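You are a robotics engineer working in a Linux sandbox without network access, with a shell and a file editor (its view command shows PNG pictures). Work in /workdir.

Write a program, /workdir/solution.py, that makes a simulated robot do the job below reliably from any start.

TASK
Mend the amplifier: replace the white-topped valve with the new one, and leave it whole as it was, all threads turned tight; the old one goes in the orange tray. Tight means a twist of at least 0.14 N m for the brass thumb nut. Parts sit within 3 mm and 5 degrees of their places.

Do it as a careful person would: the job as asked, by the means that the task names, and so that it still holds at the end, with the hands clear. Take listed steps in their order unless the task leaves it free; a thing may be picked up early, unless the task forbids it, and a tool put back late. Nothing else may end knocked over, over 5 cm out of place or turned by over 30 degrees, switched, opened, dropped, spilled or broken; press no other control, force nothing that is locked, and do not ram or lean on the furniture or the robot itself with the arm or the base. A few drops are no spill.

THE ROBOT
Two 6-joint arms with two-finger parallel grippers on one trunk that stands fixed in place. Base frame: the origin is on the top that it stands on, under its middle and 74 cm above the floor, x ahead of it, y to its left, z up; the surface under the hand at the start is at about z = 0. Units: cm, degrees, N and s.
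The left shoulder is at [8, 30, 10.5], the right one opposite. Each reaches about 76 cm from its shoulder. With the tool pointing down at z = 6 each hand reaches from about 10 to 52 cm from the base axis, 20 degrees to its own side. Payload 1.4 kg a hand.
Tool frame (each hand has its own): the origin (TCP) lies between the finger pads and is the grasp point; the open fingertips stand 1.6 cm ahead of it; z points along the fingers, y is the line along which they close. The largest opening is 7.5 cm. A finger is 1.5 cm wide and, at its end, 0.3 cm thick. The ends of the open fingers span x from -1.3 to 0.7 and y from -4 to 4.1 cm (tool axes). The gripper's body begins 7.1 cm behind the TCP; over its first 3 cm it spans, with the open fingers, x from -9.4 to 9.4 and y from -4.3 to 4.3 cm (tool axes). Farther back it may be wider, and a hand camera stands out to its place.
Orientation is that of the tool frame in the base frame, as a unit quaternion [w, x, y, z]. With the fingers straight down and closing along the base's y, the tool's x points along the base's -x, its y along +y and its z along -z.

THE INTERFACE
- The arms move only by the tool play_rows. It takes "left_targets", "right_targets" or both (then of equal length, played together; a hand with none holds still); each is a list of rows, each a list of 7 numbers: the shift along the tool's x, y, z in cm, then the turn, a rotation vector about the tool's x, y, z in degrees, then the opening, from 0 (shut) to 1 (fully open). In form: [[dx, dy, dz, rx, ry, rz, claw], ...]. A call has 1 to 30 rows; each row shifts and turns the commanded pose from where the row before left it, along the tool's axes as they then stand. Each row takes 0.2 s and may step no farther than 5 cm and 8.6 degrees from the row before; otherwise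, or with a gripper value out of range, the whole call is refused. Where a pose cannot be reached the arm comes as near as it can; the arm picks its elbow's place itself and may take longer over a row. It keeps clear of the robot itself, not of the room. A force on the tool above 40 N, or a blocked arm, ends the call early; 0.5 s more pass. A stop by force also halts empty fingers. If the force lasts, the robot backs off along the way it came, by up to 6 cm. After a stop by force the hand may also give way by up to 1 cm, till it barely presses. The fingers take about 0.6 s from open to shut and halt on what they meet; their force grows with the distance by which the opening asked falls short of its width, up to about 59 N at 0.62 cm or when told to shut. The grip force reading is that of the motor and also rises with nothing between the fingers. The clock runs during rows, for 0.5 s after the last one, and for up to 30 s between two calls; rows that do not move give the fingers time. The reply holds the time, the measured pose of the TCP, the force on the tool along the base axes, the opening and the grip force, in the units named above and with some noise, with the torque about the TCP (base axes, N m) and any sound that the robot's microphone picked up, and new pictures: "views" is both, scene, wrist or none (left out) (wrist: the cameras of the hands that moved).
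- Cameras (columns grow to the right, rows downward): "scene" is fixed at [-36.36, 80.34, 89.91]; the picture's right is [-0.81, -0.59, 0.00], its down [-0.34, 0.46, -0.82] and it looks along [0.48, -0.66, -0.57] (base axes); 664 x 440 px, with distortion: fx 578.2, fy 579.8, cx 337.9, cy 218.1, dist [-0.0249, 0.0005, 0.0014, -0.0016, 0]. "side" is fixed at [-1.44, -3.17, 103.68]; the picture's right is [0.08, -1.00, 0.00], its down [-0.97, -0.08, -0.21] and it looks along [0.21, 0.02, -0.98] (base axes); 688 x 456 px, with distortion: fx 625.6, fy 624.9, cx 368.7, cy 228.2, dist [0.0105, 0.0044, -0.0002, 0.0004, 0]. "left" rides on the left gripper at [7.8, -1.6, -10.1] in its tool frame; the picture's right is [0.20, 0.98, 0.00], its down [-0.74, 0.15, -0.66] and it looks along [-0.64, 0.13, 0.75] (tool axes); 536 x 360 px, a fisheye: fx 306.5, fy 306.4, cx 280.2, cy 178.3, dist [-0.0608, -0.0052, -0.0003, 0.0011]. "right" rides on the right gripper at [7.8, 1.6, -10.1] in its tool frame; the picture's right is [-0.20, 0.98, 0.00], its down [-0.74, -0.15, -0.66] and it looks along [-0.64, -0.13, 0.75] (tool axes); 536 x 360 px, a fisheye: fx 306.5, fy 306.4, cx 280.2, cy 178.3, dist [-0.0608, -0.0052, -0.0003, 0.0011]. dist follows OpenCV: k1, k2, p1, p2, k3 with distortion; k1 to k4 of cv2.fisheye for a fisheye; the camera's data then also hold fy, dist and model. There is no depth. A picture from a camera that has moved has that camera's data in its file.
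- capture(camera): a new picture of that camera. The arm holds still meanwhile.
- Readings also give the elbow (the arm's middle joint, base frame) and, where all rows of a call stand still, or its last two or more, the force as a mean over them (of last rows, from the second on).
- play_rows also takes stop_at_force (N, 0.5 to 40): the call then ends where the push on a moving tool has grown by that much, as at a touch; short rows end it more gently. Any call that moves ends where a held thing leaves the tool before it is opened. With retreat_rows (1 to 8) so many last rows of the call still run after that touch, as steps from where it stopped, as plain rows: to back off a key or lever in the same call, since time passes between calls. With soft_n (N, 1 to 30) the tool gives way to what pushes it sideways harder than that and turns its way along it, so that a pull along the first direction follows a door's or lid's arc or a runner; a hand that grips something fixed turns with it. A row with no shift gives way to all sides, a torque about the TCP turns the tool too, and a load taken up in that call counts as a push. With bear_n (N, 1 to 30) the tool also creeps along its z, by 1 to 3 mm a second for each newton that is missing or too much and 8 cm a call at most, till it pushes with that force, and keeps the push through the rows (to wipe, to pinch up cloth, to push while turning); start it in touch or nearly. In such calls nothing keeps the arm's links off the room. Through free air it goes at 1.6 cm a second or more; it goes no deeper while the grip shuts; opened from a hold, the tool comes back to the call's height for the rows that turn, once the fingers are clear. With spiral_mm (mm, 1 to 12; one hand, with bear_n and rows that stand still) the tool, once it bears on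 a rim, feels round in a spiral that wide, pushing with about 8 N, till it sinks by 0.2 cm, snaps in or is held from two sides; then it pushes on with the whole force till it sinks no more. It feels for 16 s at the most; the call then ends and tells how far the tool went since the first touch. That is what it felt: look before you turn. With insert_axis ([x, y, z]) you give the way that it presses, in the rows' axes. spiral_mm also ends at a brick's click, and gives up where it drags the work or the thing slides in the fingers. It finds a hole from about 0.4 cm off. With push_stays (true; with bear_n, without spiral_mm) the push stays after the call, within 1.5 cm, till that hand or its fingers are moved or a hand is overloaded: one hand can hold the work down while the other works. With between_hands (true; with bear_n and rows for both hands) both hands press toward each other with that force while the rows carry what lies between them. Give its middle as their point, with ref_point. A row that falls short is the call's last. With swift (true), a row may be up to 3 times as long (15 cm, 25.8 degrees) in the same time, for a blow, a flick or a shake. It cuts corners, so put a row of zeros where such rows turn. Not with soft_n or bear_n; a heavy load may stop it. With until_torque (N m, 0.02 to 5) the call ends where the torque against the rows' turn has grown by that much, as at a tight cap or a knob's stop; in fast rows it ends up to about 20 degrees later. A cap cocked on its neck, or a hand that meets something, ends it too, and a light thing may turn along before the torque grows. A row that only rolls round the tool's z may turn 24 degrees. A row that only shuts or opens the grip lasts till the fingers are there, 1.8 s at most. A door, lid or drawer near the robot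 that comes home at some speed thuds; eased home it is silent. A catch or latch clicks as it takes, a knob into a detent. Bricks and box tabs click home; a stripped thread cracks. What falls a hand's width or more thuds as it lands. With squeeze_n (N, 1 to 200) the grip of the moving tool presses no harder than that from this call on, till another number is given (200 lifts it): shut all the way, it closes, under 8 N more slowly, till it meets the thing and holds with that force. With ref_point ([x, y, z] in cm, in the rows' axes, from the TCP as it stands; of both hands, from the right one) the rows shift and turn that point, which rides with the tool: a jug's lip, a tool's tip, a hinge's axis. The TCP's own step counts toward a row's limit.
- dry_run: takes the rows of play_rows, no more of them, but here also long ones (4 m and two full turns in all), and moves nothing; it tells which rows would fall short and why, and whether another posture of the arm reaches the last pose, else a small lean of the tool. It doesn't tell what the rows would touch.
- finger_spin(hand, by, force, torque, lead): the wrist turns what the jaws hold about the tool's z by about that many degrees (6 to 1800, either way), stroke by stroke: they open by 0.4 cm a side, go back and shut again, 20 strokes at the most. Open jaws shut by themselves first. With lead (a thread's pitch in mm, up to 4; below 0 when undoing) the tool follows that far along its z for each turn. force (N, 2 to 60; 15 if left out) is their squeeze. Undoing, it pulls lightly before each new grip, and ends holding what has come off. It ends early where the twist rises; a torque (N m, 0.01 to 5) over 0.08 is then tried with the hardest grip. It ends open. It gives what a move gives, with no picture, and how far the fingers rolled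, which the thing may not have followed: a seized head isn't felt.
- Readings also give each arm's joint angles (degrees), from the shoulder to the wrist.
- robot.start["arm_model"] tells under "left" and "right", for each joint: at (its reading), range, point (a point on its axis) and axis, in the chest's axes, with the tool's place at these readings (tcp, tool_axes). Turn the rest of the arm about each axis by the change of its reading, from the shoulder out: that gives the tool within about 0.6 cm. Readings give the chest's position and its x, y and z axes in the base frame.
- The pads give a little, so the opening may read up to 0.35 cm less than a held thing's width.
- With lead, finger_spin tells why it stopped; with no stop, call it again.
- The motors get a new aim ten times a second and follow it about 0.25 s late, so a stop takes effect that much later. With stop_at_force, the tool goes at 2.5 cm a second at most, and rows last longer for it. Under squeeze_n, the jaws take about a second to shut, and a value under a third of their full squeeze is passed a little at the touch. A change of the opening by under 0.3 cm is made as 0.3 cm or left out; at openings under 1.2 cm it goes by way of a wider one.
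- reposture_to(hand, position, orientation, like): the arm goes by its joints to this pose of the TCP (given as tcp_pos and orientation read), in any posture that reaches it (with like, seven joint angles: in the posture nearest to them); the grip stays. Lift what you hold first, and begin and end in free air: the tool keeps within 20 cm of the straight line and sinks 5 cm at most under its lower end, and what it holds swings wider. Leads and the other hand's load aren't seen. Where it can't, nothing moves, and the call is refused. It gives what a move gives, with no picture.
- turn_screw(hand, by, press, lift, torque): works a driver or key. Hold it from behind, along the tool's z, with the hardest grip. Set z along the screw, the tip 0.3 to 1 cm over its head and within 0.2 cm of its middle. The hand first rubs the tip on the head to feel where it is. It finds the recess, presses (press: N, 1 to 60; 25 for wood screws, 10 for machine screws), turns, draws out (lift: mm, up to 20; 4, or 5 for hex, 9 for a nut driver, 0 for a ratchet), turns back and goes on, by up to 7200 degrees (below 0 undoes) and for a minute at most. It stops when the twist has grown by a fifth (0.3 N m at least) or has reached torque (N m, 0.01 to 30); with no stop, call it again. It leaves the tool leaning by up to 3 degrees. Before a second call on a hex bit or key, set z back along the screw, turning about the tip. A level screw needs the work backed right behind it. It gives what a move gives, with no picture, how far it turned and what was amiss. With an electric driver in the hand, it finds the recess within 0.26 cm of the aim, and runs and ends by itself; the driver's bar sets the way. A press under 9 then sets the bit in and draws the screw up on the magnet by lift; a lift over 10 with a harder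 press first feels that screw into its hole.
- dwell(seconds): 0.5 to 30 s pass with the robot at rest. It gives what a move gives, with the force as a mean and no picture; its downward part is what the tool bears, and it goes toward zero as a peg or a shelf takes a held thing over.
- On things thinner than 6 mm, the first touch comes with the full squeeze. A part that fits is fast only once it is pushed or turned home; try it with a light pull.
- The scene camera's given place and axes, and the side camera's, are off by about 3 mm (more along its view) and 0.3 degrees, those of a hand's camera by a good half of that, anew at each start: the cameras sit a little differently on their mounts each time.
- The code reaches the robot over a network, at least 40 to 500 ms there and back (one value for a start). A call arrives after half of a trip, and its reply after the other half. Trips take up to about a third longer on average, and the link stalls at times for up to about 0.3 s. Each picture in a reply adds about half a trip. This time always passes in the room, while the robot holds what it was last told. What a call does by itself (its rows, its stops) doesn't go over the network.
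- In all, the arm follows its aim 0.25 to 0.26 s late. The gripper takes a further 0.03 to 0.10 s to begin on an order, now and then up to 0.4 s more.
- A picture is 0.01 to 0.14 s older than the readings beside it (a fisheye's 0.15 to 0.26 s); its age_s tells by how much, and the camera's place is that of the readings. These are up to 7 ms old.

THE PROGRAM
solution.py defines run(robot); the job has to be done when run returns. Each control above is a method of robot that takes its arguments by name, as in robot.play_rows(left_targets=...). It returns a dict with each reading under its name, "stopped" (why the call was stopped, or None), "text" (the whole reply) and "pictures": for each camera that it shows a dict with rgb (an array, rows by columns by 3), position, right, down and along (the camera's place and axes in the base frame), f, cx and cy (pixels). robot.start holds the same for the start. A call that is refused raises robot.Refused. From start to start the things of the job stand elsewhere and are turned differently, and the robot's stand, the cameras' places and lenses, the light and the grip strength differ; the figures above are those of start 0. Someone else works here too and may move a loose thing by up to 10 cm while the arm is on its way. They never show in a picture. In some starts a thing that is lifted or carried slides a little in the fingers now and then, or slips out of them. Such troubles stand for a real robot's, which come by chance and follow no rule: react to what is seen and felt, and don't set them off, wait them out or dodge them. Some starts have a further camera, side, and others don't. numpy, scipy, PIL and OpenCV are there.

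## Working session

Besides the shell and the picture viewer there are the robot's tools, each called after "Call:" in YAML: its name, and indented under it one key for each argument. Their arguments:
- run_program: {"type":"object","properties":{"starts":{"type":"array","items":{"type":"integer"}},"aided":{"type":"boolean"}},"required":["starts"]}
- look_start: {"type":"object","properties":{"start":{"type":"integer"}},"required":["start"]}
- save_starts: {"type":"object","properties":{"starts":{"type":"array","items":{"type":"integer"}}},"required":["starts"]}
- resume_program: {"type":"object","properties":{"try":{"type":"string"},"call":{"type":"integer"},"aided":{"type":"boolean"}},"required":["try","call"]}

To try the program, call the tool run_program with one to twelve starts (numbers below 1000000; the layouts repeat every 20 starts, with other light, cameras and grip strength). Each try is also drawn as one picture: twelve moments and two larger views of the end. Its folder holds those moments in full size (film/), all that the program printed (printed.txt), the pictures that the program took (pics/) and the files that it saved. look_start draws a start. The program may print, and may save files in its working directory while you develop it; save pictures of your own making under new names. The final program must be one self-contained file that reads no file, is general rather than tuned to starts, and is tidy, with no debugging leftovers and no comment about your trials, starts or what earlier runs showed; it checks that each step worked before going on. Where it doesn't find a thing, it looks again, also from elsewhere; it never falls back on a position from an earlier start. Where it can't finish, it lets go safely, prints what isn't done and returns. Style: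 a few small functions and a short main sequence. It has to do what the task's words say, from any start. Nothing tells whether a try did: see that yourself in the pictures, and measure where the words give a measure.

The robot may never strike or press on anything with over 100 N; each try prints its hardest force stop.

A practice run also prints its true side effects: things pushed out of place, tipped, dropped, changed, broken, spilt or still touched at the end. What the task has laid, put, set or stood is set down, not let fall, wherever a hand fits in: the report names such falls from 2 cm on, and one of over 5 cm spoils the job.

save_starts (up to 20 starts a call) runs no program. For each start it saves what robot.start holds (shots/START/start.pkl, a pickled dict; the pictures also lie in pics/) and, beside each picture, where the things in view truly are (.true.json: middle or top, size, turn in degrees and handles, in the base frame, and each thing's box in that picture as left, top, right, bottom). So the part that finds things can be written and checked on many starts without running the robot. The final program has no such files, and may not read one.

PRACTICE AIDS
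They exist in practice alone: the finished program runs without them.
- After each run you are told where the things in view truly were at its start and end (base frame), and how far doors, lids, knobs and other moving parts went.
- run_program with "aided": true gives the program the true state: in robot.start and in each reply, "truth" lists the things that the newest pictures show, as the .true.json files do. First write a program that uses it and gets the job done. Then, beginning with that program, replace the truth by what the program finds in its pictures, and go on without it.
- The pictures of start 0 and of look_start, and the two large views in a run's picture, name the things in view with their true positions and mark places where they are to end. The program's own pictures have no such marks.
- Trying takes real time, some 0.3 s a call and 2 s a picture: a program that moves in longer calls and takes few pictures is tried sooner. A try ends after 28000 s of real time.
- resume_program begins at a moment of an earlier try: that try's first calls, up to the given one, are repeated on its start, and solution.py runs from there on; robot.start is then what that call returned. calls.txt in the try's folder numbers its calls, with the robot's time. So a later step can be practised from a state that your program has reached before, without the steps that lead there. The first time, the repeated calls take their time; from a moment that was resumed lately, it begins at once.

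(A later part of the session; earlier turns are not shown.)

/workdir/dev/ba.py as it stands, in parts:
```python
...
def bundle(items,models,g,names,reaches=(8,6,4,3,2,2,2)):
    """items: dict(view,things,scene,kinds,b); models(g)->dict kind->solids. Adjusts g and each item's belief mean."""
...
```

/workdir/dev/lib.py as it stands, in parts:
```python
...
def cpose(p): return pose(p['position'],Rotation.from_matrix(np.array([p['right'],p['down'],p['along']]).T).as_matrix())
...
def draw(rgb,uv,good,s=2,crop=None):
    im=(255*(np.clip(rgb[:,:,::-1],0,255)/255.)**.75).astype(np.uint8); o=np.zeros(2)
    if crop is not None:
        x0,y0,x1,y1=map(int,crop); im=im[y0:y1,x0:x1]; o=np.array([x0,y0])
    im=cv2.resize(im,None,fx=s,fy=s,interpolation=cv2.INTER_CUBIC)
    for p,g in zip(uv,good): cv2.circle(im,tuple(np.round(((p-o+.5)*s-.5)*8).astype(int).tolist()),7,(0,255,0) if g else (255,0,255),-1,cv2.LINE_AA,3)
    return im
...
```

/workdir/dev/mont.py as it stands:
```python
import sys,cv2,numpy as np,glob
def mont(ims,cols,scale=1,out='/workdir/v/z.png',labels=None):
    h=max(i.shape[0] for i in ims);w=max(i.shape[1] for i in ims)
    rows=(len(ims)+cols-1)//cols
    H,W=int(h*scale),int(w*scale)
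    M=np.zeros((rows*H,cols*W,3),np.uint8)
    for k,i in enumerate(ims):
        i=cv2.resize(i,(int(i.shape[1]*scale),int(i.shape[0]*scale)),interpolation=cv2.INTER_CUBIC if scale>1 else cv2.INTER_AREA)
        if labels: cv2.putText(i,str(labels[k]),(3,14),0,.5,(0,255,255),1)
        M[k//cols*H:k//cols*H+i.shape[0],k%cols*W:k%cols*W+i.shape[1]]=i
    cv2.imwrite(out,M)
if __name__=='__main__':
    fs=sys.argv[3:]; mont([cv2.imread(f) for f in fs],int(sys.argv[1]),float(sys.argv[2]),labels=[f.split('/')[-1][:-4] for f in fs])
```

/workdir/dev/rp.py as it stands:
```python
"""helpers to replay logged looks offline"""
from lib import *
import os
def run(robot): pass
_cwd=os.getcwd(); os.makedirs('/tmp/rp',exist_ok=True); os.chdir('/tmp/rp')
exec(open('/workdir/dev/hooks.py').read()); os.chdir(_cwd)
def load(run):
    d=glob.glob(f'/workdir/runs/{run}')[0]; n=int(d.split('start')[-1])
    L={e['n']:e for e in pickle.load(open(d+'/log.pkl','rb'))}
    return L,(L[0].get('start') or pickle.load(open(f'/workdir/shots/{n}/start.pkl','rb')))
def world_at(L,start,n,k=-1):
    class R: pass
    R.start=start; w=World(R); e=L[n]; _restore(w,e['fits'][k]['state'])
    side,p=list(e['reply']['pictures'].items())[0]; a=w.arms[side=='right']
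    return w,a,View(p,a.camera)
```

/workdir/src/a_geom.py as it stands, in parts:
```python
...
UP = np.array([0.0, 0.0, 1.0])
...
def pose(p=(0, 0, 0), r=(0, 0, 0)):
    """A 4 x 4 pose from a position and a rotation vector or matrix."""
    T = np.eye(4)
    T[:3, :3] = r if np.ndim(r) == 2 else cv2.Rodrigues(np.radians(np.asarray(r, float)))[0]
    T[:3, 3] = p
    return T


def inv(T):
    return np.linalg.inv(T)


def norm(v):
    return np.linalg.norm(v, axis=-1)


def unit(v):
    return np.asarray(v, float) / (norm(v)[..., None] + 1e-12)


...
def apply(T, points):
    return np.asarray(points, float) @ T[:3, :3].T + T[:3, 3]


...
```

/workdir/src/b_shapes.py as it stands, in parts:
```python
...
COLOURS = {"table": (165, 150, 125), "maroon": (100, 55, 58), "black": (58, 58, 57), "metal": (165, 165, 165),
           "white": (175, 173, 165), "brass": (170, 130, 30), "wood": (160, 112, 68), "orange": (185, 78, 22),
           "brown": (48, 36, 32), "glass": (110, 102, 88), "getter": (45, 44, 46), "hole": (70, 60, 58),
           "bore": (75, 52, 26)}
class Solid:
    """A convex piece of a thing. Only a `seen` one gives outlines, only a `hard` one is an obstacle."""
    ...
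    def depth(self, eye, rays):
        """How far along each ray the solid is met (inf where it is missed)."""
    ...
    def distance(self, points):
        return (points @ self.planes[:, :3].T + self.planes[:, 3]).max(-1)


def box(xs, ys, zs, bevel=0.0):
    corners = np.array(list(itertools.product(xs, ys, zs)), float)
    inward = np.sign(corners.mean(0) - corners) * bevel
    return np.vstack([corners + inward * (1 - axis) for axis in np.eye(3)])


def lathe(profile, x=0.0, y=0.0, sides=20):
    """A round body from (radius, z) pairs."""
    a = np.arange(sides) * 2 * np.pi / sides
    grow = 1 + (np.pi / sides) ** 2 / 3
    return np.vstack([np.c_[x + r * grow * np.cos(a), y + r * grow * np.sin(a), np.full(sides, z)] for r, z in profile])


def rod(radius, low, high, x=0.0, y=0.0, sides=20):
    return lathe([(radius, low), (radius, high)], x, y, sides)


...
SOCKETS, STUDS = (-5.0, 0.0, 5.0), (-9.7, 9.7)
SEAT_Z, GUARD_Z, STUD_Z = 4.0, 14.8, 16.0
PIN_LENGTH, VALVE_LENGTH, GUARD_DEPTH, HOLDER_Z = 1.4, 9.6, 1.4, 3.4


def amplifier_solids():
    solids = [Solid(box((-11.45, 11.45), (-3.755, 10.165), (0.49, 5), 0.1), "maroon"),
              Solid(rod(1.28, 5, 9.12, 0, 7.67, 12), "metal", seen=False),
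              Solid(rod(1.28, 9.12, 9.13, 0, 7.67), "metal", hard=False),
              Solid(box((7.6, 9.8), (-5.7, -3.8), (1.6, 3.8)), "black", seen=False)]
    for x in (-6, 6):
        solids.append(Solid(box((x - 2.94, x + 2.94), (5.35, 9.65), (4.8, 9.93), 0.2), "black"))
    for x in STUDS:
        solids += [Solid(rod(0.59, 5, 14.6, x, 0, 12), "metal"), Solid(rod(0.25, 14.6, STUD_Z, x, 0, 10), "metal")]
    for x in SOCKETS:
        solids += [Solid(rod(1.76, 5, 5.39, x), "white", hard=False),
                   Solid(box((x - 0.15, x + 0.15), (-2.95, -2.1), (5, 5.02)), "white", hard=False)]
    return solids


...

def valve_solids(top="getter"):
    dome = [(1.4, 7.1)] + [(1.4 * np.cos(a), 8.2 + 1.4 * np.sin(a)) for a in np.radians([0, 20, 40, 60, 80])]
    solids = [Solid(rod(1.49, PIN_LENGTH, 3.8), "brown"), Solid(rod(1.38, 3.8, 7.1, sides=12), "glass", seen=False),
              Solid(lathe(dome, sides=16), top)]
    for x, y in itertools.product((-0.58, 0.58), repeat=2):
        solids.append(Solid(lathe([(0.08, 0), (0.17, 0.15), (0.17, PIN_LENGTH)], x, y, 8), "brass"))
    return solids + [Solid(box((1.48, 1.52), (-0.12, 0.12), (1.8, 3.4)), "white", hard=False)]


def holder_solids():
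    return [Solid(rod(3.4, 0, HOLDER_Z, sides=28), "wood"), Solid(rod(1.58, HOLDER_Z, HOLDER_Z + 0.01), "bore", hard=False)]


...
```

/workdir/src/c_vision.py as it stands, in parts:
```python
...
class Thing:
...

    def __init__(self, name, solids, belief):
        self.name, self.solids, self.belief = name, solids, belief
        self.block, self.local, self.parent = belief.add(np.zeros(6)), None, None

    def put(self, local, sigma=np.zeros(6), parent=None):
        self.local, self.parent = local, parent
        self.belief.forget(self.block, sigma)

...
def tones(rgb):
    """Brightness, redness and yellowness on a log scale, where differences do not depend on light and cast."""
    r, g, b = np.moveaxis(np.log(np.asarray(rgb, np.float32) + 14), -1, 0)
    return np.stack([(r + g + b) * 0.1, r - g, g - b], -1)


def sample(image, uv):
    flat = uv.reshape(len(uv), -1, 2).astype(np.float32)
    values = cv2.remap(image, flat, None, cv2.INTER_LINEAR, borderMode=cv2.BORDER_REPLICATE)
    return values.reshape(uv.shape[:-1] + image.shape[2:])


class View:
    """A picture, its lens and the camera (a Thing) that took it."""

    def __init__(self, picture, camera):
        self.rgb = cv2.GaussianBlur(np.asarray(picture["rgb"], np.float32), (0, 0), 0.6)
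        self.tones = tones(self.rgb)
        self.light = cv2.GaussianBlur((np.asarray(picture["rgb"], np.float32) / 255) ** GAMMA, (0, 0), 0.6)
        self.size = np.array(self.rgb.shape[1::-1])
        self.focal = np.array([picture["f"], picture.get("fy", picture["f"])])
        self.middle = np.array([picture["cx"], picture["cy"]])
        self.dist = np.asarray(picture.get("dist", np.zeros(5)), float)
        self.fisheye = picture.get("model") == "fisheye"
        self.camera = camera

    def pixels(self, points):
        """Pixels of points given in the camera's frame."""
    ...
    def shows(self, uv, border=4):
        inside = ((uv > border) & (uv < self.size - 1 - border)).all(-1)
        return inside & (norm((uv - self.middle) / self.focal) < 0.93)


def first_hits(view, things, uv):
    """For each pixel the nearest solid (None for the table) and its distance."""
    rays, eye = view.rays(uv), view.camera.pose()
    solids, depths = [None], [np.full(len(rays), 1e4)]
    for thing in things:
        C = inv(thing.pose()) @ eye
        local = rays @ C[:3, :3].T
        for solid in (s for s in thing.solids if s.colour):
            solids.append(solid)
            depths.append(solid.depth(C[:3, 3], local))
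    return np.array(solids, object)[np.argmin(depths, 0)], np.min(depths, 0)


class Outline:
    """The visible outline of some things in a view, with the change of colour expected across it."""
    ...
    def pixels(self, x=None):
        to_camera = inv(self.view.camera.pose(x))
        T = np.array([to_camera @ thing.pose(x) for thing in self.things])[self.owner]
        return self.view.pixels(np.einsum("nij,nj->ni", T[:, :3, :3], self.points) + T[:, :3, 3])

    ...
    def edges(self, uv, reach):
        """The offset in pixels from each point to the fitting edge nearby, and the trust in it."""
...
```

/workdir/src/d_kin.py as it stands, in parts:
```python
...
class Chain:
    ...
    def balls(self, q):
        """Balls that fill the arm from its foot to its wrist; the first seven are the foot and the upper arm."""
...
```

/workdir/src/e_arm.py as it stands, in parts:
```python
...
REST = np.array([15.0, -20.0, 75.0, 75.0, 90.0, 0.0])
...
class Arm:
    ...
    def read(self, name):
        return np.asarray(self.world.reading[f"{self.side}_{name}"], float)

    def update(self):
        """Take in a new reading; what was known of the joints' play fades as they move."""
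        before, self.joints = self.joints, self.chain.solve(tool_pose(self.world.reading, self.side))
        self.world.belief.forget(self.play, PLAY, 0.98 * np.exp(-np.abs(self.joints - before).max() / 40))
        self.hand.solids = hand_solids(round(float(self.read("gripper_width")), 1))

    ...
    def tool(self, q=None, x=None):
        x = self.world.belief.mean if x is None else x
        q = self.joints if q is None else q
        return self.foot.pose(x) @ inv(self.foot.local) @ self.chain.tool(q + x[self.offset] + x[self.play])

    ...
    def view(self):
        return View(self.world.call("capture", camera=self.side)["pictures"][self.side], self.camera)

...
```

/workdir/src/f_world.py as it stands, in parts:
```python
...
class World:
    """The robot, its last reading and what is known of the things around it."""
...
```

```bash
cd /workdir/dev; cat > vfit.py <<'E'
from rp import *
from ba import bundle
G=dict(cz=6.7,cr=1.4,top=9.6,bz0=1.4,bz1=3.8,br=1.49,m0=1.8,m1=3.3,mw=.12,pc=.8,pr=.15,hf=.8,hb=.8,hx=.8,hy=0,hr=.22,sr=1.76,sz=5.39,tr=.25,tz=16,dh=1.4)
def vs(g,top):
    dome=[(g.cr,g.cz)]+[(g.cr*np.cos(a),g.top-g.dh+g.dh*np.sin(a)) for a in np.radians([0,15,30,45,60,75,88])]
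    s=[Solid(rod(g.br,g.bz0,g.bz1),'brown'),Solid(rod(1.38,g.bz1,g.cz,sides=12),'glass',seen=False),Solid(lathe(dome,sides=16),top)]
    for x,y in((1,0),(0,1),(-1,0),(0,-1)): s.append(Solid(lathe([(.06,0),(g.pr,.25),(g.pr,1.4)],x*g.pc,y*g.pc,8),'brass'))
    return s+[Solid(box((1.48,1.52),(-g.mw,g.mw),(g.m0,g.m1)),'white')]
def models(g):
    g=type('G',(),g); A=amplifier_solids()[:6]
    for x in STUDS: A+=[Solid(rod(0.59,5,14.6,x,0,12),'metal'),Solid(rod(g.tr,14.6,g.tz,x,0,10),'metal')]
    for x in SOCKETS: A+=[Solid(rod(g.sr,5,g.sz,x),'white'),Solid(box((x-.15,x+.15),(-2.95,-2.1),(5,5.02)),'white')]
    A+=[Solid(rod(g.hr,g.sz,g.sz+.01,x,y,10),'hole') for x,y in((0,-g.hf),(0,g.hb),(g.hx,g.hy),(-g.hx,g.hy))]
    return dict(amp=A,white=vs(g,'white'),getter=vs(g,'getter'))
L,st=load('015*'); items=[]
for n in (308,310,314,334,335,337,342,343,352,353,355,373,374,382,383):
    w,a,v=world_at(L,st,n); b=w.belief; A=w.amplifier
    Ta,Tv,Tc,Th=A.pose(),w.valves[1].pose(),a.camera.pose(),[x.hand.pose() for x in w.arms]
    b.mean[:]=0; b.cov=np.eye(len(b.mean))*1e-6
    A.put(Ta,np.full(6,1e-3)); a.camera.put(Tc,[.3,.3,.3,1,1,1])
    for x,T in zip(w.arms,Th): x.hand.put(T,np.full(6,1e-3))
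    if n>320: w.valves[1].put(Tv,[.1,.1,.1,1,1,1])
    items.append(dict(view=v,things=[A,*w.valves],scene=[A,*w.valves]+[x.hand for x in w.arms],b=b,kinds=[(A,'amp'),(w.valves[0],'getter'),(w.valves[2],'getter'),(w.valves[1],'white')],n=n))
bundle(items,models,G,list(G),(4,3,2,2,2))
ims=[]
for it in items:
    if it['n'] in (314,374,342):
        o=Outline(it['view'],it['things'],it['scene']); uv=o.pixels(); m,t=o.edges(uv,2); g=(abs(m)<1)&(t>.2)
        print(it['n'],[round(g[o.owner==k].mean(),2) for k in range(4)])
        ims.append(draw(it['view'].rgb,uv,g,3,(130,0,350,280)))
mont(ims,3)
E
time python3 vfit.py 2>&1 | tail
```

```text
/workdir/dev/vfit.py:29: RuntimeWarning: Mean of empty slice.
  print(it['n'],[round(g[o.owner==k].mean(),2) for k in range(4)])
numpy/_core/_methods.py:144: RuntimeWarning: invalid value encountered in scalar divide
  ret = ret.dtype.type(ret / rcount)
inl 0.66 {'cz': 6.627, 'cr': 1.425, 'top': 9.635, 'bz0': 1.402, 'bz1': 3.79, 'br': 1.479, 'm0': 1.817, 'm1': 3.215, 'mw': 0.125, 'pc': 0.79, 'pr': 0.153, 'hf': 0.606, 'hb': 1.024, 'hx': 0.809, 'hy': 0.045, 'hr': 0.24, 'sr': 1.783, 'sz': 5.372, 'tr': 0.225, 'tz': 15.935, 'dh': 1.566}
314 [np.float64(0.76), np.float64(0.41), np.float64(0.73), np.float64(0.78)]
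342 [np.float64(0.63), np.float64(0.75), np.float64(0.53), np.float64(0.86)]
374 [np.float64(0.82), np.float64(nan), np.float64(0.87), np.float64(0.73)]
real	0m9.370s
user	0m9.125s
sys	0m0.279s
```

View /workdir/v/z.png

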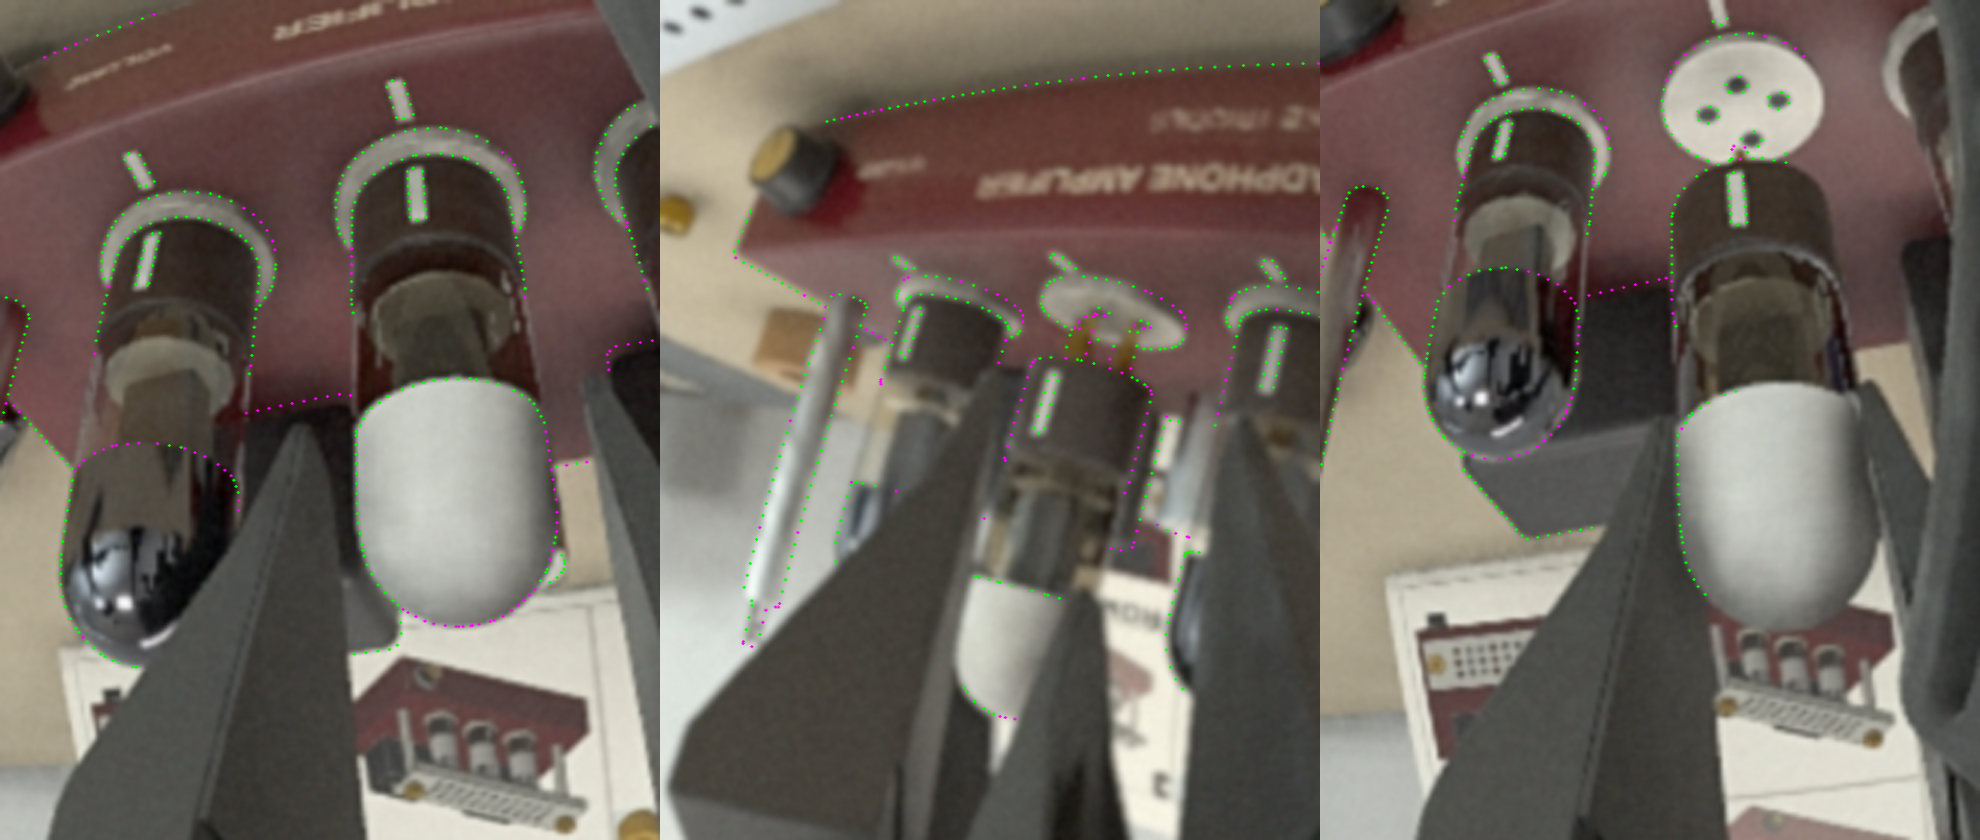

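```bash
cd /workdir; python3 - <<'E'
import re
p='src/b_shapes.py'; s=open(p).read()
a=s.index('def valve_solids'); b=s.index('def holder_solids')
s=s[:a]+'''def valve_solids(top="getter"):
    dome = [(1.42, 6.62)] + [(1.42 * np.cos(a), 8.1 + 1.52 * np.sin(a)) for a in np.radians([0, 20, 40, 60, 82])]
    solids = [Solid(rod(1.485, PIN_LENGTH, 3.8), "brown"), Solid(rod(1.38, 3.8, 6.62, sides=12), "glass", seen=False),
              Solid(lathe(dome, sides=16), top), Solid(box((1.48, 1.52), (-0.125, 0.125), (1.8, 3.2)), "white", hard=False)]
    return solids + [Solid(lathe([(0.08, 0), (0.16, 0.2), (0.16, PIN_LENGTH)], x, y, 8), "brass", hard=False) for x, y in PINS]


'''+s[b:]
s=s.replace('''PIN_LENGTH, VALVE_LENGTH, GUARD_DEPTH, HOLDER_Z = 1.4, 9.6, 1.4, 3.4
''','''PIN_LENGTH, VALVE_LENGTH, GUARD_DEPTH, HOLDER_Z = 1.4, 9.6, 1.4, 3.4
PINS = (0.6, 0), (0, 0.8), (-1, 0), (0, -0.8)
''')
s=s.replace('''Solid(rod(1.76, 5, 5.39, x), "white", hard=False),
                   Solid(box((x - 0.15, x + 0.15), (-2.95, -2.1), (5, 5.02)), "white", hard=False)]
    return solids
''','''Solid(rod(1.78, 5, 5.39, x), "white", hard=False),
                   Solid(box((x - 0.15, x + 0.15), (-2.95, -2.1), (5, 5.02)), "white", hard=False)]
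        solids += [Solid(rod(0.24, 5.39, 5.4, x + b, -a, 10), "hole", hard=False) for a, b in PINS]
    return solids
''')
open(p,'w').write(s)
E
cd dev; python3 - <<'E'
from lib import *
ims=[]
for n in (2,9,13,27):
    s=pickle.load(open(f'../shots/{n}/start.pkl','rb'))
    for c in ('scene','side','right'):
        ims.append(cv2.resize(s['pictures'][c]['rgb'][:,:,::-1],(600,400)) if c in s['pictures'] else np.zeros((400,600,3),np.uint8))
mont(ims,3)
class R: start=s
w=World(R)
for a in w.arms:
    print(a.chain.low,a.chain.high)
    for q in (REST,[15,-20,75,50,90,0],[35,-20,60,80,90,0],[15,-30,60,85,90,0],[15,0,50,85,90,0]):
        T=a.tool(np.array(q,float)); C=T@a.camera.local; print(q,T[:3,3],T[:3,2],C[:3,3],C[:3,2])
E
```

```text
[-148.  -88.    2.  -88.    2. -118.] [173. 118. 175.  88. 178. 118.]
[ 15. -20.  75.  75.  90.   0.] [30.31 23.47 35.46] [ 0.74 -0.2  -0.64] [17.6  25.21 35.97] [ 0.99 -0.13  0.01]
[15, -20, 75, 50, 90, 0] [36.59 21.79 43.8 ] [ 0.93 -0.25 -0.26] [24.82 23.27 38.88] [ 0.9  -0.1   0.43]
[35, -20, 60, 80, 90, 0] [24.62 16.95 42.11] [ 0.71 -0.5  -0.5 ] [13.35 22.87 40.4 ] [ 0.87 -0.45  0.18]
[15, -30, 60, 85, 90, 0] [21.23 25.91 43.44] [ 0.88 -0.23 -0.42] [ 8.81 27.56 40.63] [ 0.96 -0.12  0.27]
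[15, 0, 50, 85, 90, 0] [35.74 22.02 37.14] [ 0.68 -0.18 -0.71] [23.11 23.73 38.76] [ 0.99 -0.13 -0.08]
[-148.  -88.    2.  -88.    2. -118.] [173. 118. 175.  88. 178. 118.]
[ 15. -20.  75.  75.  90.   0.] [ 30.32 -23.5   35.46] [ 0.74  0.2  -0.64] [ 17.65 -25.24  36.05] [0.99 0.13 0.01]
[15, -20, 75, 50, 90, 0] [ 36.59 -21.81  43.8 ] [ 0.93  0.25 -0.26] [ 24.82 -23.31  38.98] [0.9  0.1  0.42]
[35, -20, 60, 80, 90, 0] [ 24.62 -16.97  42.1 ] [ 0.71  0.5  -0.5 ] [ 13.38 -22.89  40.48] [0.87 0.45 0.18]
[15, -30, 60, 85, 90, 0] [ 21.23 -25.93  43.43] [ 0.88  0.23 -0.42] [  8.83 -27.6   40.72] [0.96 0.12 0.26]
[15, 0, 50, 85, 90, 0] [ 35.74 -22.04  37.14] [ 0.68  0.18 -0.71] [ 23.17 -23.76  38.84] [ 0.99  0.13 -0.08]
```

View /workdir/v/z.png

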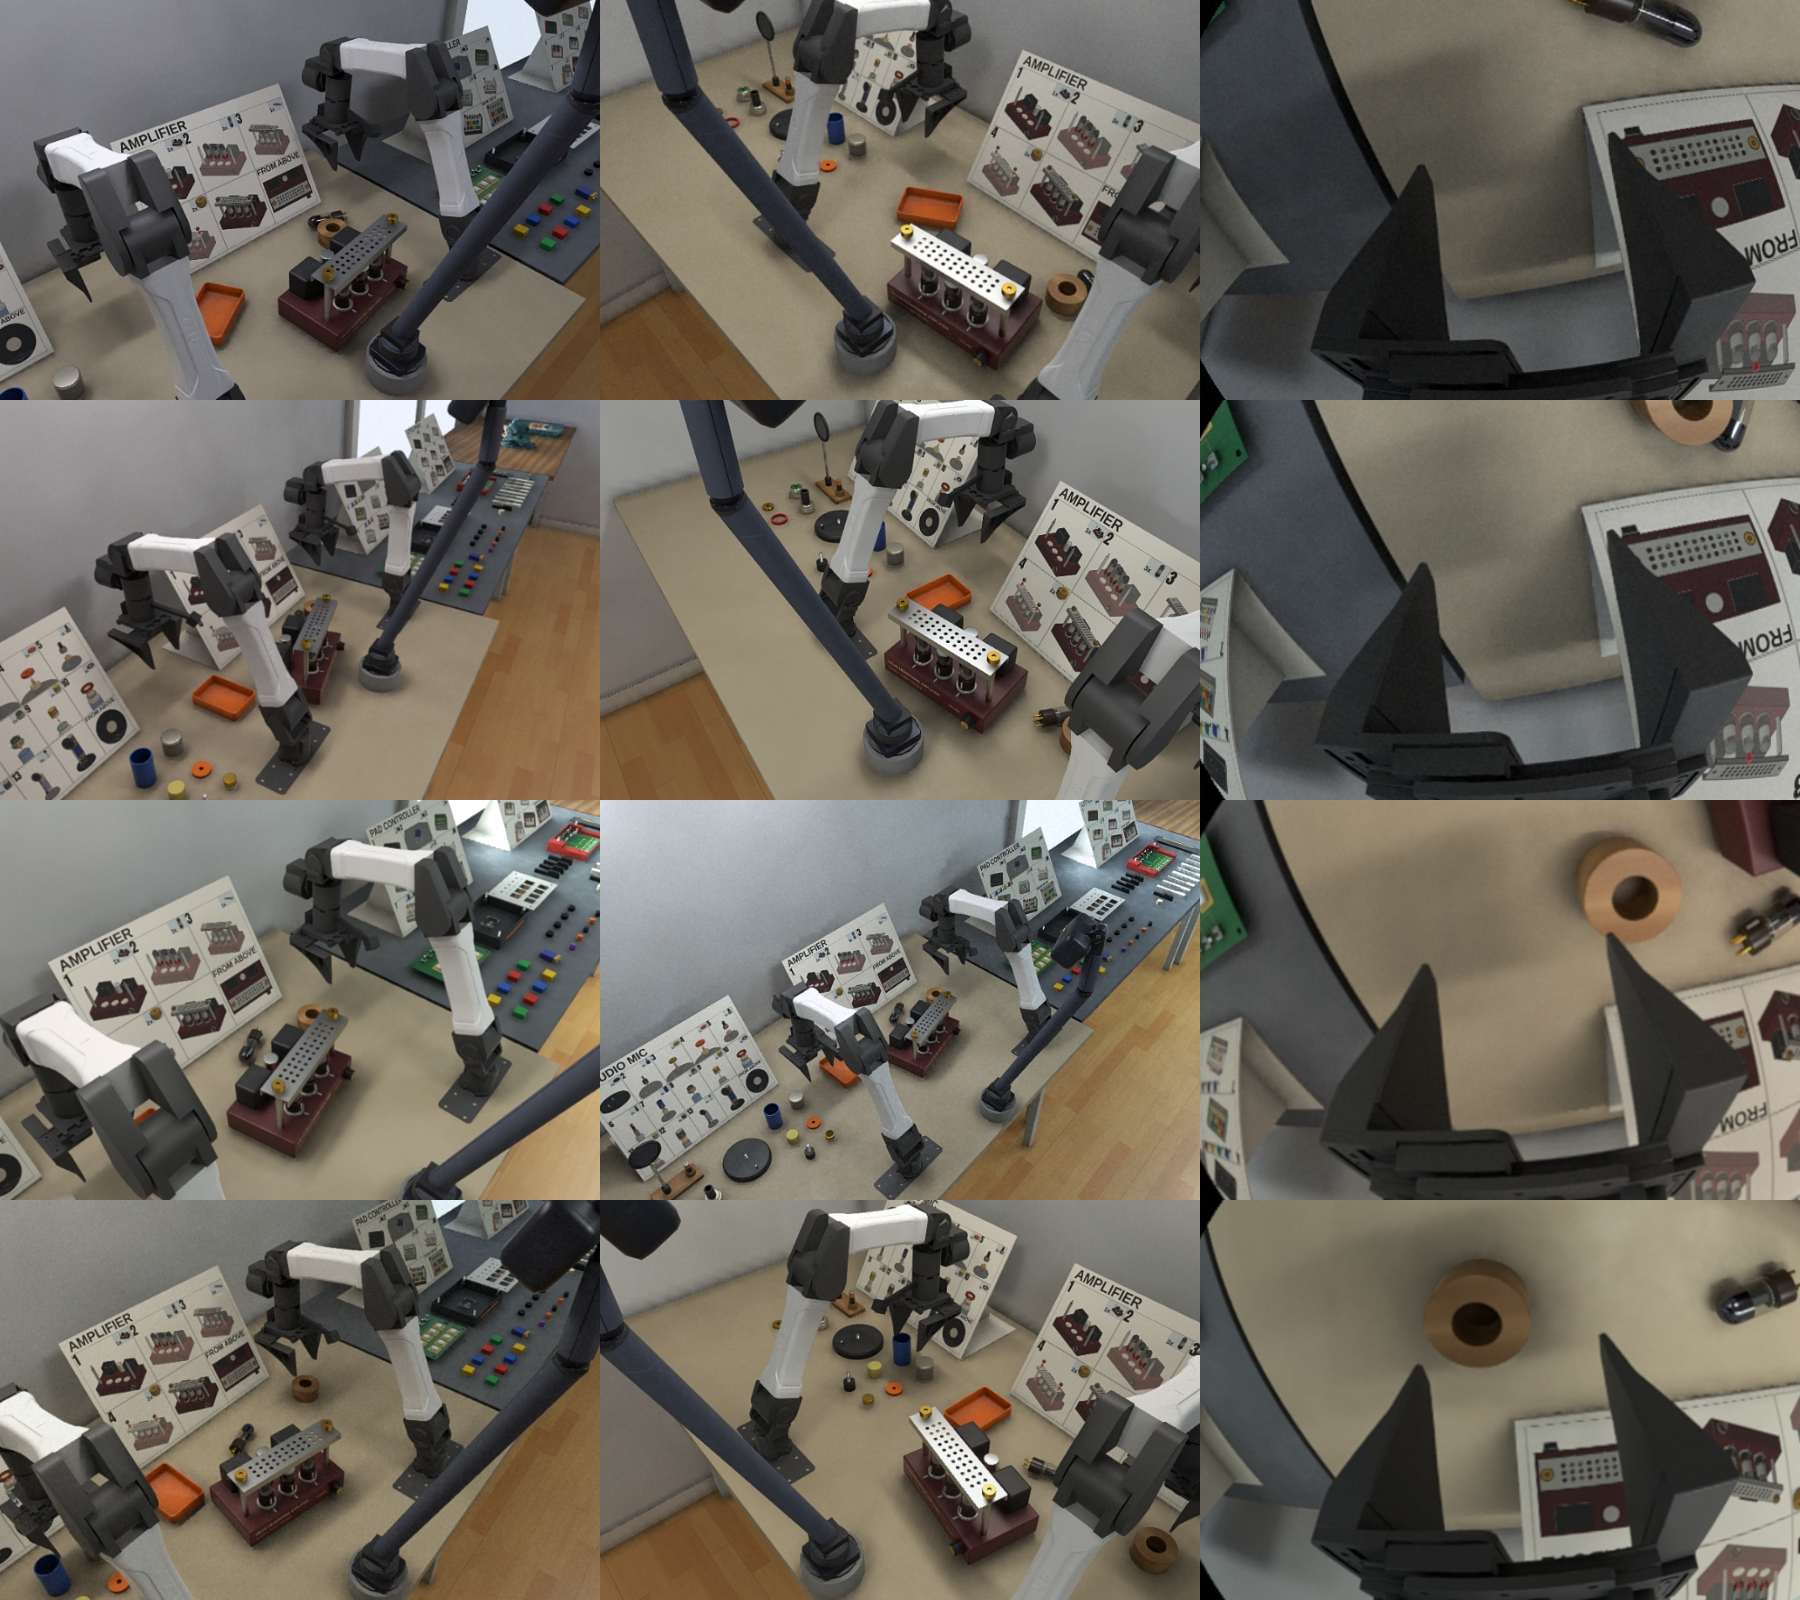

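```bash
cd /workdir/dev; cat > t1.py <<'E'
from rp import *
def table_tone(v,C):
    g=np.stack(np.meshgrid(np.arange(0,45,1.),np.arange(-35,45,1.),[0]),-1).reshape(-1,3)
    uv=v.pixels(apply(inv(C),g)); t=sample(v.tones,uv[v.shows(uv)])
    ref=tones(COLOURS['table'])
    for s in (.12,.08,.05,.04,.03,.03):
        w=np.exp(-np.sum(((t-ref)*[.4,1,1])**2,1)/2/s**2); ref=w@t/w.sum()
    return ref,t
if __name__=='__main__':
    R=[]
    for n in range(40):
        s=pickle.load(open(f'../shots/{n}/start.pkl','rb')); row=[]
        for c,p in s['pictures'].items():
            v=View(p,None); ref,t=table_tone(v,cpose(p)); R.append(ref); d=norm((t-ref)[:,1:]); row.append('%s %s %.2f %.2f'%(c[:2],ref,(d<.04).mean(),(d<.07).mean()))
        if n<12: print(n,*row)
    R=np.array(R); print(R.mean(0),R.std(0),R.min(0),R.max(0),tones(COLOURS['table']))
    L,st=load('014*')
    for n in [n for n in L if 'fits' in L[n]][::8]:
        w,a,v=world_at(L,st,n); print(n,a.side,table_tone(v,a.camera.pose())[0])
E
python3 t1.py
```

```text
0 sc [1.45 0.07 0.18] 0.49 0.53 ri [1.42 0.05 0.16] 0.71 0.73 le [1.45 0.08 0.18] 0.73 0.76 si [1.44 0.09 0.18] 0.62 0.65
1 sc [1.47 0.09 0.17] 0.50 0.53 ri [1.47 0.1  0.17] 0.86 0.88 le [1.45 0.08 0.17] 0.73 0.74 si [1.46 0.09 0.17] 0.54 0.56
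2 sc [1.45 0.06 0.11] 0.53 0.56 ri [1.45 0.04 0.12] 0.80 0.82 le [1.45 0.08 0.15] 0.90 0.91 si [1.47 0.07 0.15] 0.54 0.56
3 sc [1.48 0.07 0.14] 0.48 0.51 ri [1.45 0.11 0.2 ] 0.84 0.84 le [1.45 0.09 0.16] 0.69 0.71 si [1.53 0.11 0.2 ] 0.52 0.56
4 sc [1.48 0.12 0.19] 0.51 0.55 ri [1.44 0.11 0.19] 0.89 0.91 le [1.44 0.13 0.22] 0.81 0.81 si [1.42 0.11 0.2 ] 0.46 0.51
5 sc [1.48 0.08 0.13] 0.50 0.53 ri [1.51 0.07 0.13] 0.78 0.82 le [1.46 0.06 0.11] 0.59 0.62 si [1.46 0.05 0.12] 0.52 0.55
6 sc [1.47 0.1  0.16] 0.48 0.51 ri [1.47 0.09 0.15] 0.64 0.65 le [1.42 0.11 0.14] 0.66 0.68 si [1.47 0.17 0.18] 0.50 0.52
7 sc [1.51 0.09 0.15] 0.53 0.56 ri [1.52 0.08 0.14] 0.77 0.78 le [1.51 0.08 0.15] 0.64 0.66 si [1.56 0.01 0.09] 0.57 0.59
8 sc [1.46 0.1  0.16] 0.47 0.51 ri [ 1.49 -0.01  0.11] 0.90 0.93 le [1.45 0.09 0.17] 0.85 0.87 si [1.46 0.12 0.19] 0.47 0.51
9 sc [1.45 0.1  0.14] 0.46 0.49 ri [1.45 0.04 0.12] 0.51 0.52 le [1.42 0.08 0.16] 0.64 0.65 si [1.45 0.07 0.16] 0.41 0.44
10 sc [1.46 0.1  0.21] 0.43 0.46 ri [1.48 0.09 0.19] 0.72 0.73 le [1.48 0.12 0.22] 0.60 0.61 si [1.47 0.17 0.26] 0.50 0.53
11 sc [1.47 0.04 0.15] 0.61 0.63 ri [1.48 0.05 0.12] 0.86 0.86 le [1.49 0.07 0.14] 0.70 0.70 si [1.47 0.1  0.16] 0.59 0.62
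[1.48 0.09 0.17] [0.03 0.03 0.03] [ 1.41 -0.02  0.09] [1.6  0.17 0.26] [1.52 0.09 0.17]
6 left [1.52 0.08 0.19]
25 right [1.44 0.07 0.18]
75 right [1.43 0.07 0.18]
118 left [1.51 0.08 0.2 ]
162 left [1.46 0.09 0.2 ]
211 left [1.45 0.09 0.2 ]
247 left [1.47 0.09 0.2 ]
271 right [ 1.37 -0.01  0.03]
296 right [ 1.39 -0.01  0.03]
```

```bash
cd /workdir/dev; cat > t2.py <<'E'
from t1 import *
ims=[]
for n in (2,9,13,27):
    s=pickle.load(open(f'../shots/{n}/start.pkl','rb'))
    for c in ('scene','side','right'):
        p=s['pictures'][c]; v=View(p,None); ref,_=table_tone(v,cpose(p)); d=cv2.GaussianBlur(v.tones,(0,0),1.0)-ref
        m=(norm(d[...,1:])<.04)&(d[...,0]>-.2)&(d[...,0]<.1)
        m2=cv2.morphologyEx(m.astype(np.uint8),cv2.MORPH_OPEN,np.ones((5,5),np.uint8))>0
        im=p['rgb'][:,:,::-1].copy(); im[m]=(im[m]*[.3,.3,1.3]).clip(0,255); im[m2]=(p['rgb'][:,:,::-1][m2]*[.4,1.3,.4]).clip(0,255)
        ims.append(cv2.resize(im,(540,360)))
mont(ims,3)
E
python3 t2.py
```

```text
(no output)
```

View /workdir/v/z.png

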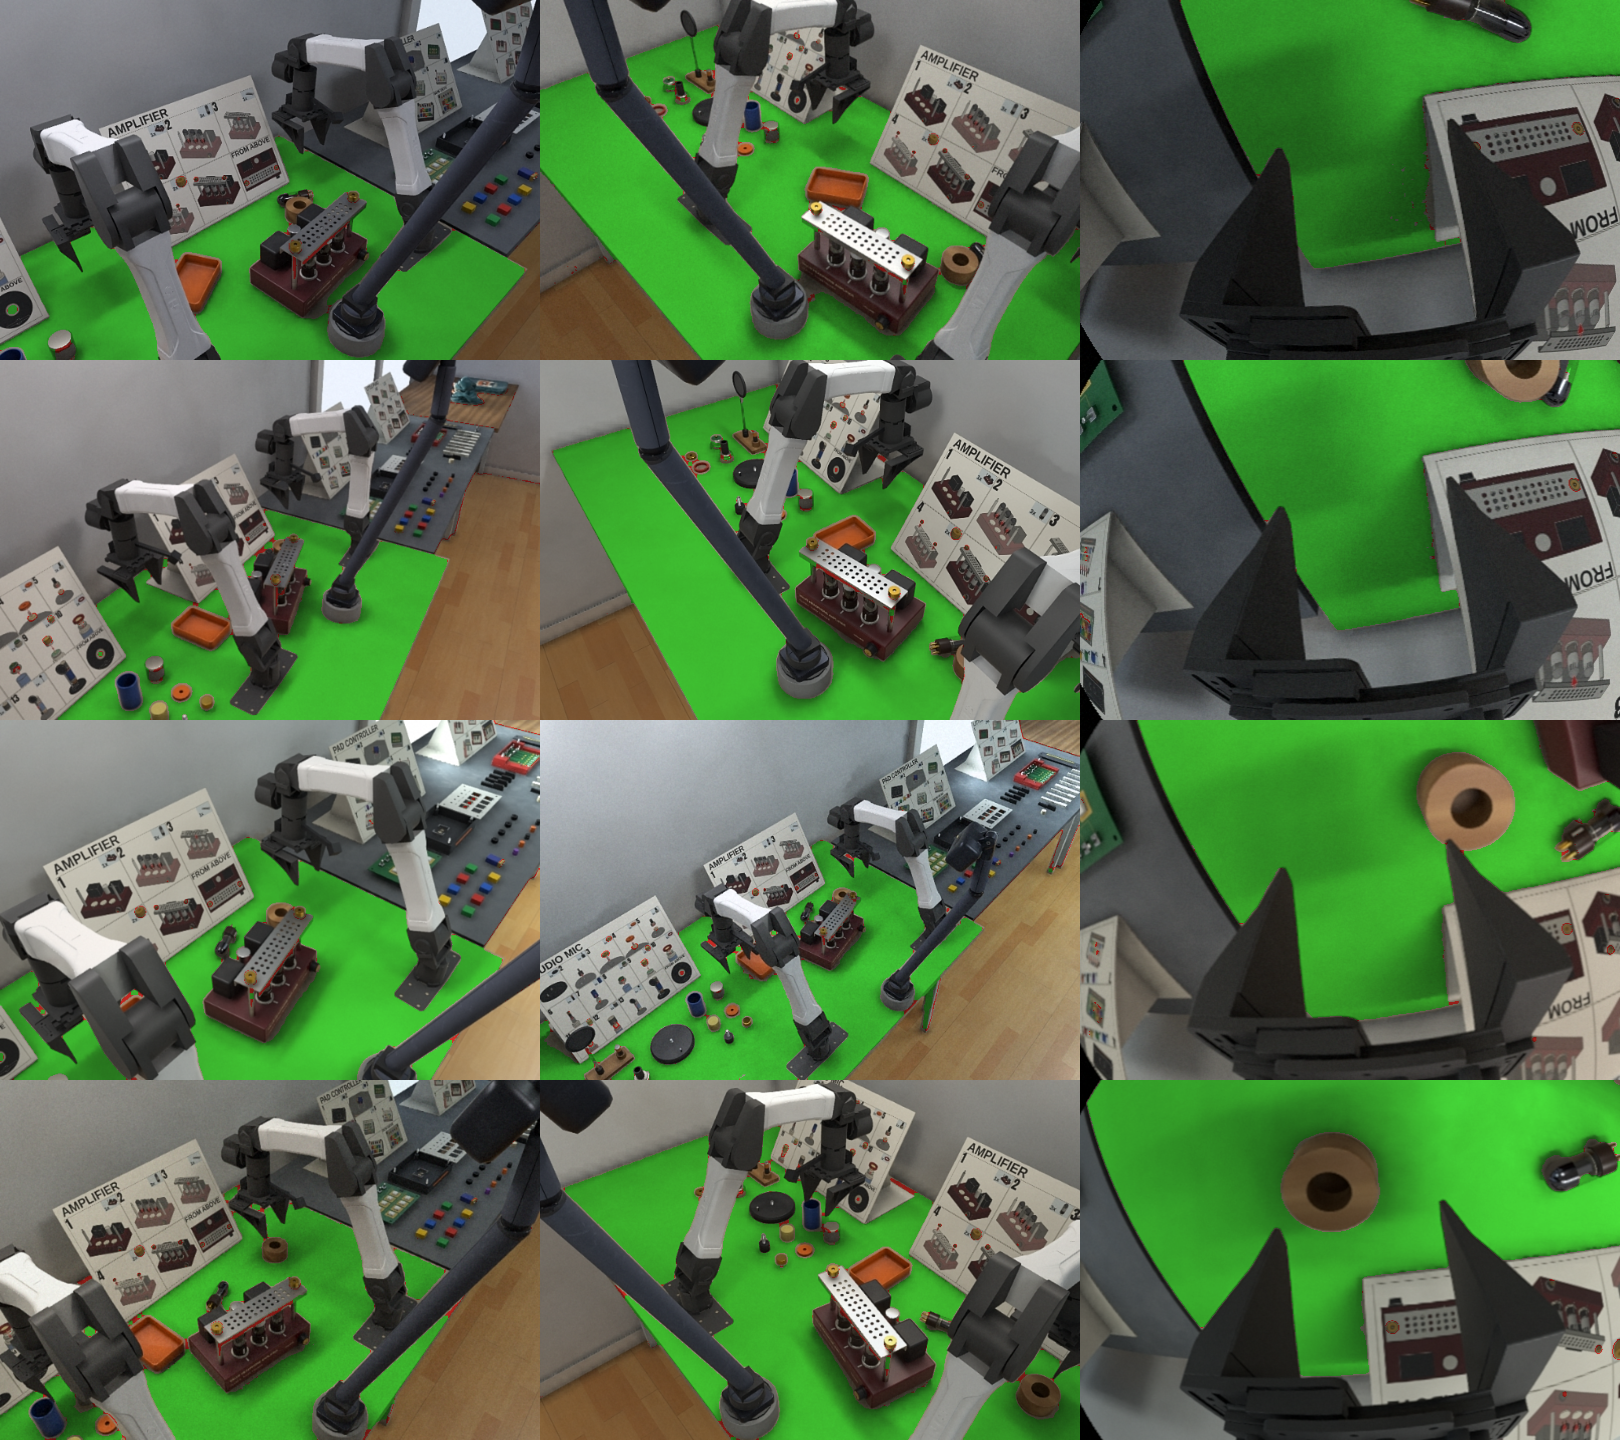

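```bash
cd /workdir; python3 - <<'E'
p='src/c_vision.py'; s=open(p).read()
s=s.replace('''    """A picture, its lens and the camera (a Thing) that took it."""

    def __init__(self, picture, camera):
        self.rgb = cv2.GaussianBlur(np.asarray(picture["rgb"], np.float32), (0, 0), 0.6)
        self.tones = tones(self.rgb)
''','''    """A picture, its lens, the camera (a Thing) that took it and the balls (x, y, z, radius) that stand in its way."""

    def __init__(self, picture, camera, balls):
        self.rgb = cv2.GaussianBlur(np.asarray(picture["rgb"], np.float32), (0, 0), 0.6)
        self.tones = tones(self.rgb) - camera.cast
''')
s=s.replace('''        self.camera = camera

    def pixels(self, points):''','''        self.camera, self.eye = camera, camera.pose()
        self.centres, self.radii = apply(inv(self.eye), balls[:, :3]), balls[:, 3]

    def pixels(self, points):''')
s=s.replace('''        return inside & (norm((uv - self.middle) / self.focal) < 0.93)


def first_hits(view, things, uv):
    """For each pixel the nearest solid (None for the table) and its distance."""
    rays, eye = view.rays(uv), view.camera.pose()
    solids, depths = [None], [np.full(len(rays), 1e4)]
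''','''        return inside & (norm((uv - self.middle) / self.focal) < 0.93)

    def probe(self, image, points):
        """What an image of this view holds at points of the room, and whether they lie in it."""
        uv = self.pixels(apply(inv(self.eye), points))
        return sample(image, uv), self.shows(uv)


def first_hits(view, things, uv):
    """For each pixel the nearest solid (None for the table or an arm) and its distance."""
    rays, eye = view.rays(uv), view.camera.pose()
    along = rays @ view.centres.T
    blocked = (along > 0) & (norm(view.centres) ** 2 - along ** 2 < view.radii ** 2)
    solids, depths = [None], [np.where(blocked, along, 1e4).min(1)]
''')
s=s.replace('''        self.name, self.solids, self.belief = name, solids, belief
''','''        self.name, self.solids, self.belief = name, solids, belief
        self.__dict__.update(traits)
''').replace("def __init__(self, name, solids, belief):","def __init__(self, name, solids, belief, **traits):")
s=s.replace('''    flat = uv.reshape(len(uv), -1, 2).astype(np.float32)
''','''    flat = uv.reshape(len(uv), -1, 2).astype(np.float32)
''')
open(p,'w').write(s)
open('src/g_find.py','w').write('''# ---------------------------------------------------------------- finding things

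CELL, CORNER, TALLEST = 0.5, np.array([-15.0, -65.0]), 28
GRID = np.stack(np.meshgrid(np.arange(170), np.arange(260), [0], indexing="ij"), -1)[:, :, 0] * CELL + [*CORNER, 0]
TABLE = tones(COLOURS["table"])


def colour_cast(view):
    """How far the most common colour of the table's top is from the supposed one."""
    seen, inside = view.probe(view.tones, GRID[30:120:2, 60:220:2])
    seen, cast = seen[inside] - TABLE, np.zeros(3)
    for width in (0.12, 0.08, 0.05, 0.04, 0.03, 0.03):
        cast = np.average(seen, 0, np.exp(-0.5 * (norm((seen - cast) * [0.4, 1, 1]) / width) ** 2) + 1e-12)
    return cast.astype(np.float32)


def carve(heights, view):
    """Lower the heights to where the view sees the bare table past them."""
    off = cv2.GaussianBlur(view.tones, (0, 0), 1) - TABLE
    patches, _ = ndimage.label(ndimage.binary_opening((norm(off[..., 1:]) < 0.042) & (abs(off[..., 0] + 0.04) < 0.17), iterations=2))
    bare = (patches > 0) & (np.bincount(patches.ravel()) > 1200)[patches]
    levels = np.arange(TALLEST)[:, None, None]
    seen, inside = view.probe(bare.astype(np.float32), GRID[::2, ::2] + levels[..., None] * UP)
    return np.where(inside & (seen > 0.9), np.minimum(levels, heights), heights).min(0)


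def top_view(thing, rest):
    """For each colour the points at which it shows from above, when the thing lies like this on the table."""
    corners = apply(rest, np.vstack([solid.ends[:, 0] for solid in thing.solids]))
    low, high = corners.min(0) - 1.2, corners.max(0) + 1.2
    step = norm(high - low) / 45
    ground = np.array([(x, y, 0) for x in np.arange(low[0], high[0], step) for y in np.arange(low[1], high[1], step)])
    rays, solids = unit(ground - UP * 500), [solid for solid in thing.solids if solid.colour]
    depths = np.array([solid.depth(apply(inv(rest), UP * 500), rays @ rest[:3, :3]) for solid in solids] + [norm(ground - UP * 500)])
    colours = np.array([solid.colour for solid in solids] + ["table"])[depths.argmin(0)]
    points = UP * 500 + rays * depths.min(0)[:, None]
    return {c: points[colours == c] for c in sorted(set(colours) - {"glass", "hole", "bore", "white"})}


def candidates(views, thing, rest):
    """(score, pose) for the places on the table where the views show the colours of the thing."""
    @functools.cache
    def layer(z):
        seen = [(*view.probe(np.dstack([view.tones, view.depth]), GRID + UP * z), view.eye[:3, 3]) for view in views]
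        return [(image[..., :3], inside & (image[..., 3] > norm(GRID + UP * z - eye) - 1)) for image, inside, eye in seen]

    def evidence(colour, z):
        tone = tones(COLOURS[colour])
        width = 0.05 + 0.28 * norm(tone - TABLE)
        weights = [0.4 if colour in ("table", "metal") else 1, 1, 1]
        like = sum(clear * np.exp(-0.5 * (norm((image - tone) * weights) / width) ** 2) for image, clear in layer(z))
        return np.float32((like + 0.1) / (sum(clear for _, clear in layer(z)) + 0.5))

    yaws, parts = np.arange(0, 360, 10), top_view(thing, rest)
    score = np.ones((len(yaws), *GRID.shape[:2]), np.float32)
    for colour, points in parts.items():
        share, levels = np.zeros_like(score), np.round(points[:, 2] / 0.7) * 0.7
        edges = (np.arange(-31, 31) + 0.5) * CELL
        for z in np.unique(levels):
            image = evidence(colour, z)
            for k, yaw in enumerate(yaws):
                kernel = np.histogram2d(*apply(pose(r=UP * yaw), points[levels == z])[:, :2].T, edges)[0]
                share[k] += cv2.filter2D(image, -1, kernel / len(points), borderType=cv2.BORDER_CONSTANT)
        score *= (0.05 + np.abs(share)) ** (1 / len(parts))
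    peaks = np.argwhere(score == ndimage.maximum_filter(score, (15, 9, 9), mode="wrap"))
    peaks = peaks[np.argsort(-score[tuple(peaks.T)])[:4]]
    return [(score[k, i, j], pose(GRID[i, j], UP * yaws[k]) @ rest) for k, i, j in peaks]


''')
E
cd dev; cat > t3.py <<'E'
from rp import *
import json
def tr(n,name):
    for m in (n,(n+20)%40):
        for f in glob.glob(f'/workdir/shots/{m}/pics/*.true.json'):
            j=json.load(open(f))
            for t in (j if isinstance(j,list) else j.get('things',[])):
                if t['name']==name and 'centre' in t and (name!='new valve' or t['centre'][2]<3): return t
if __name__=='__main__':
    print({t['name'] for t in (lambda j:j if isinstance(j,list) else j['things'])(json.load(open('/workdir/shots/0/pics/000_side.true.json')))})
E
python3 t3.py
```

```text
{'white-topped valve', 'microphone capsule', 'microphone grille', 'yellow foam liner', 'blue microphone sleeve', 'brass thumb nut', 'orange rubber damper', 'orange tray', 'valve', 'valve guard', 'valve amplifier', 'valve holder'}
```

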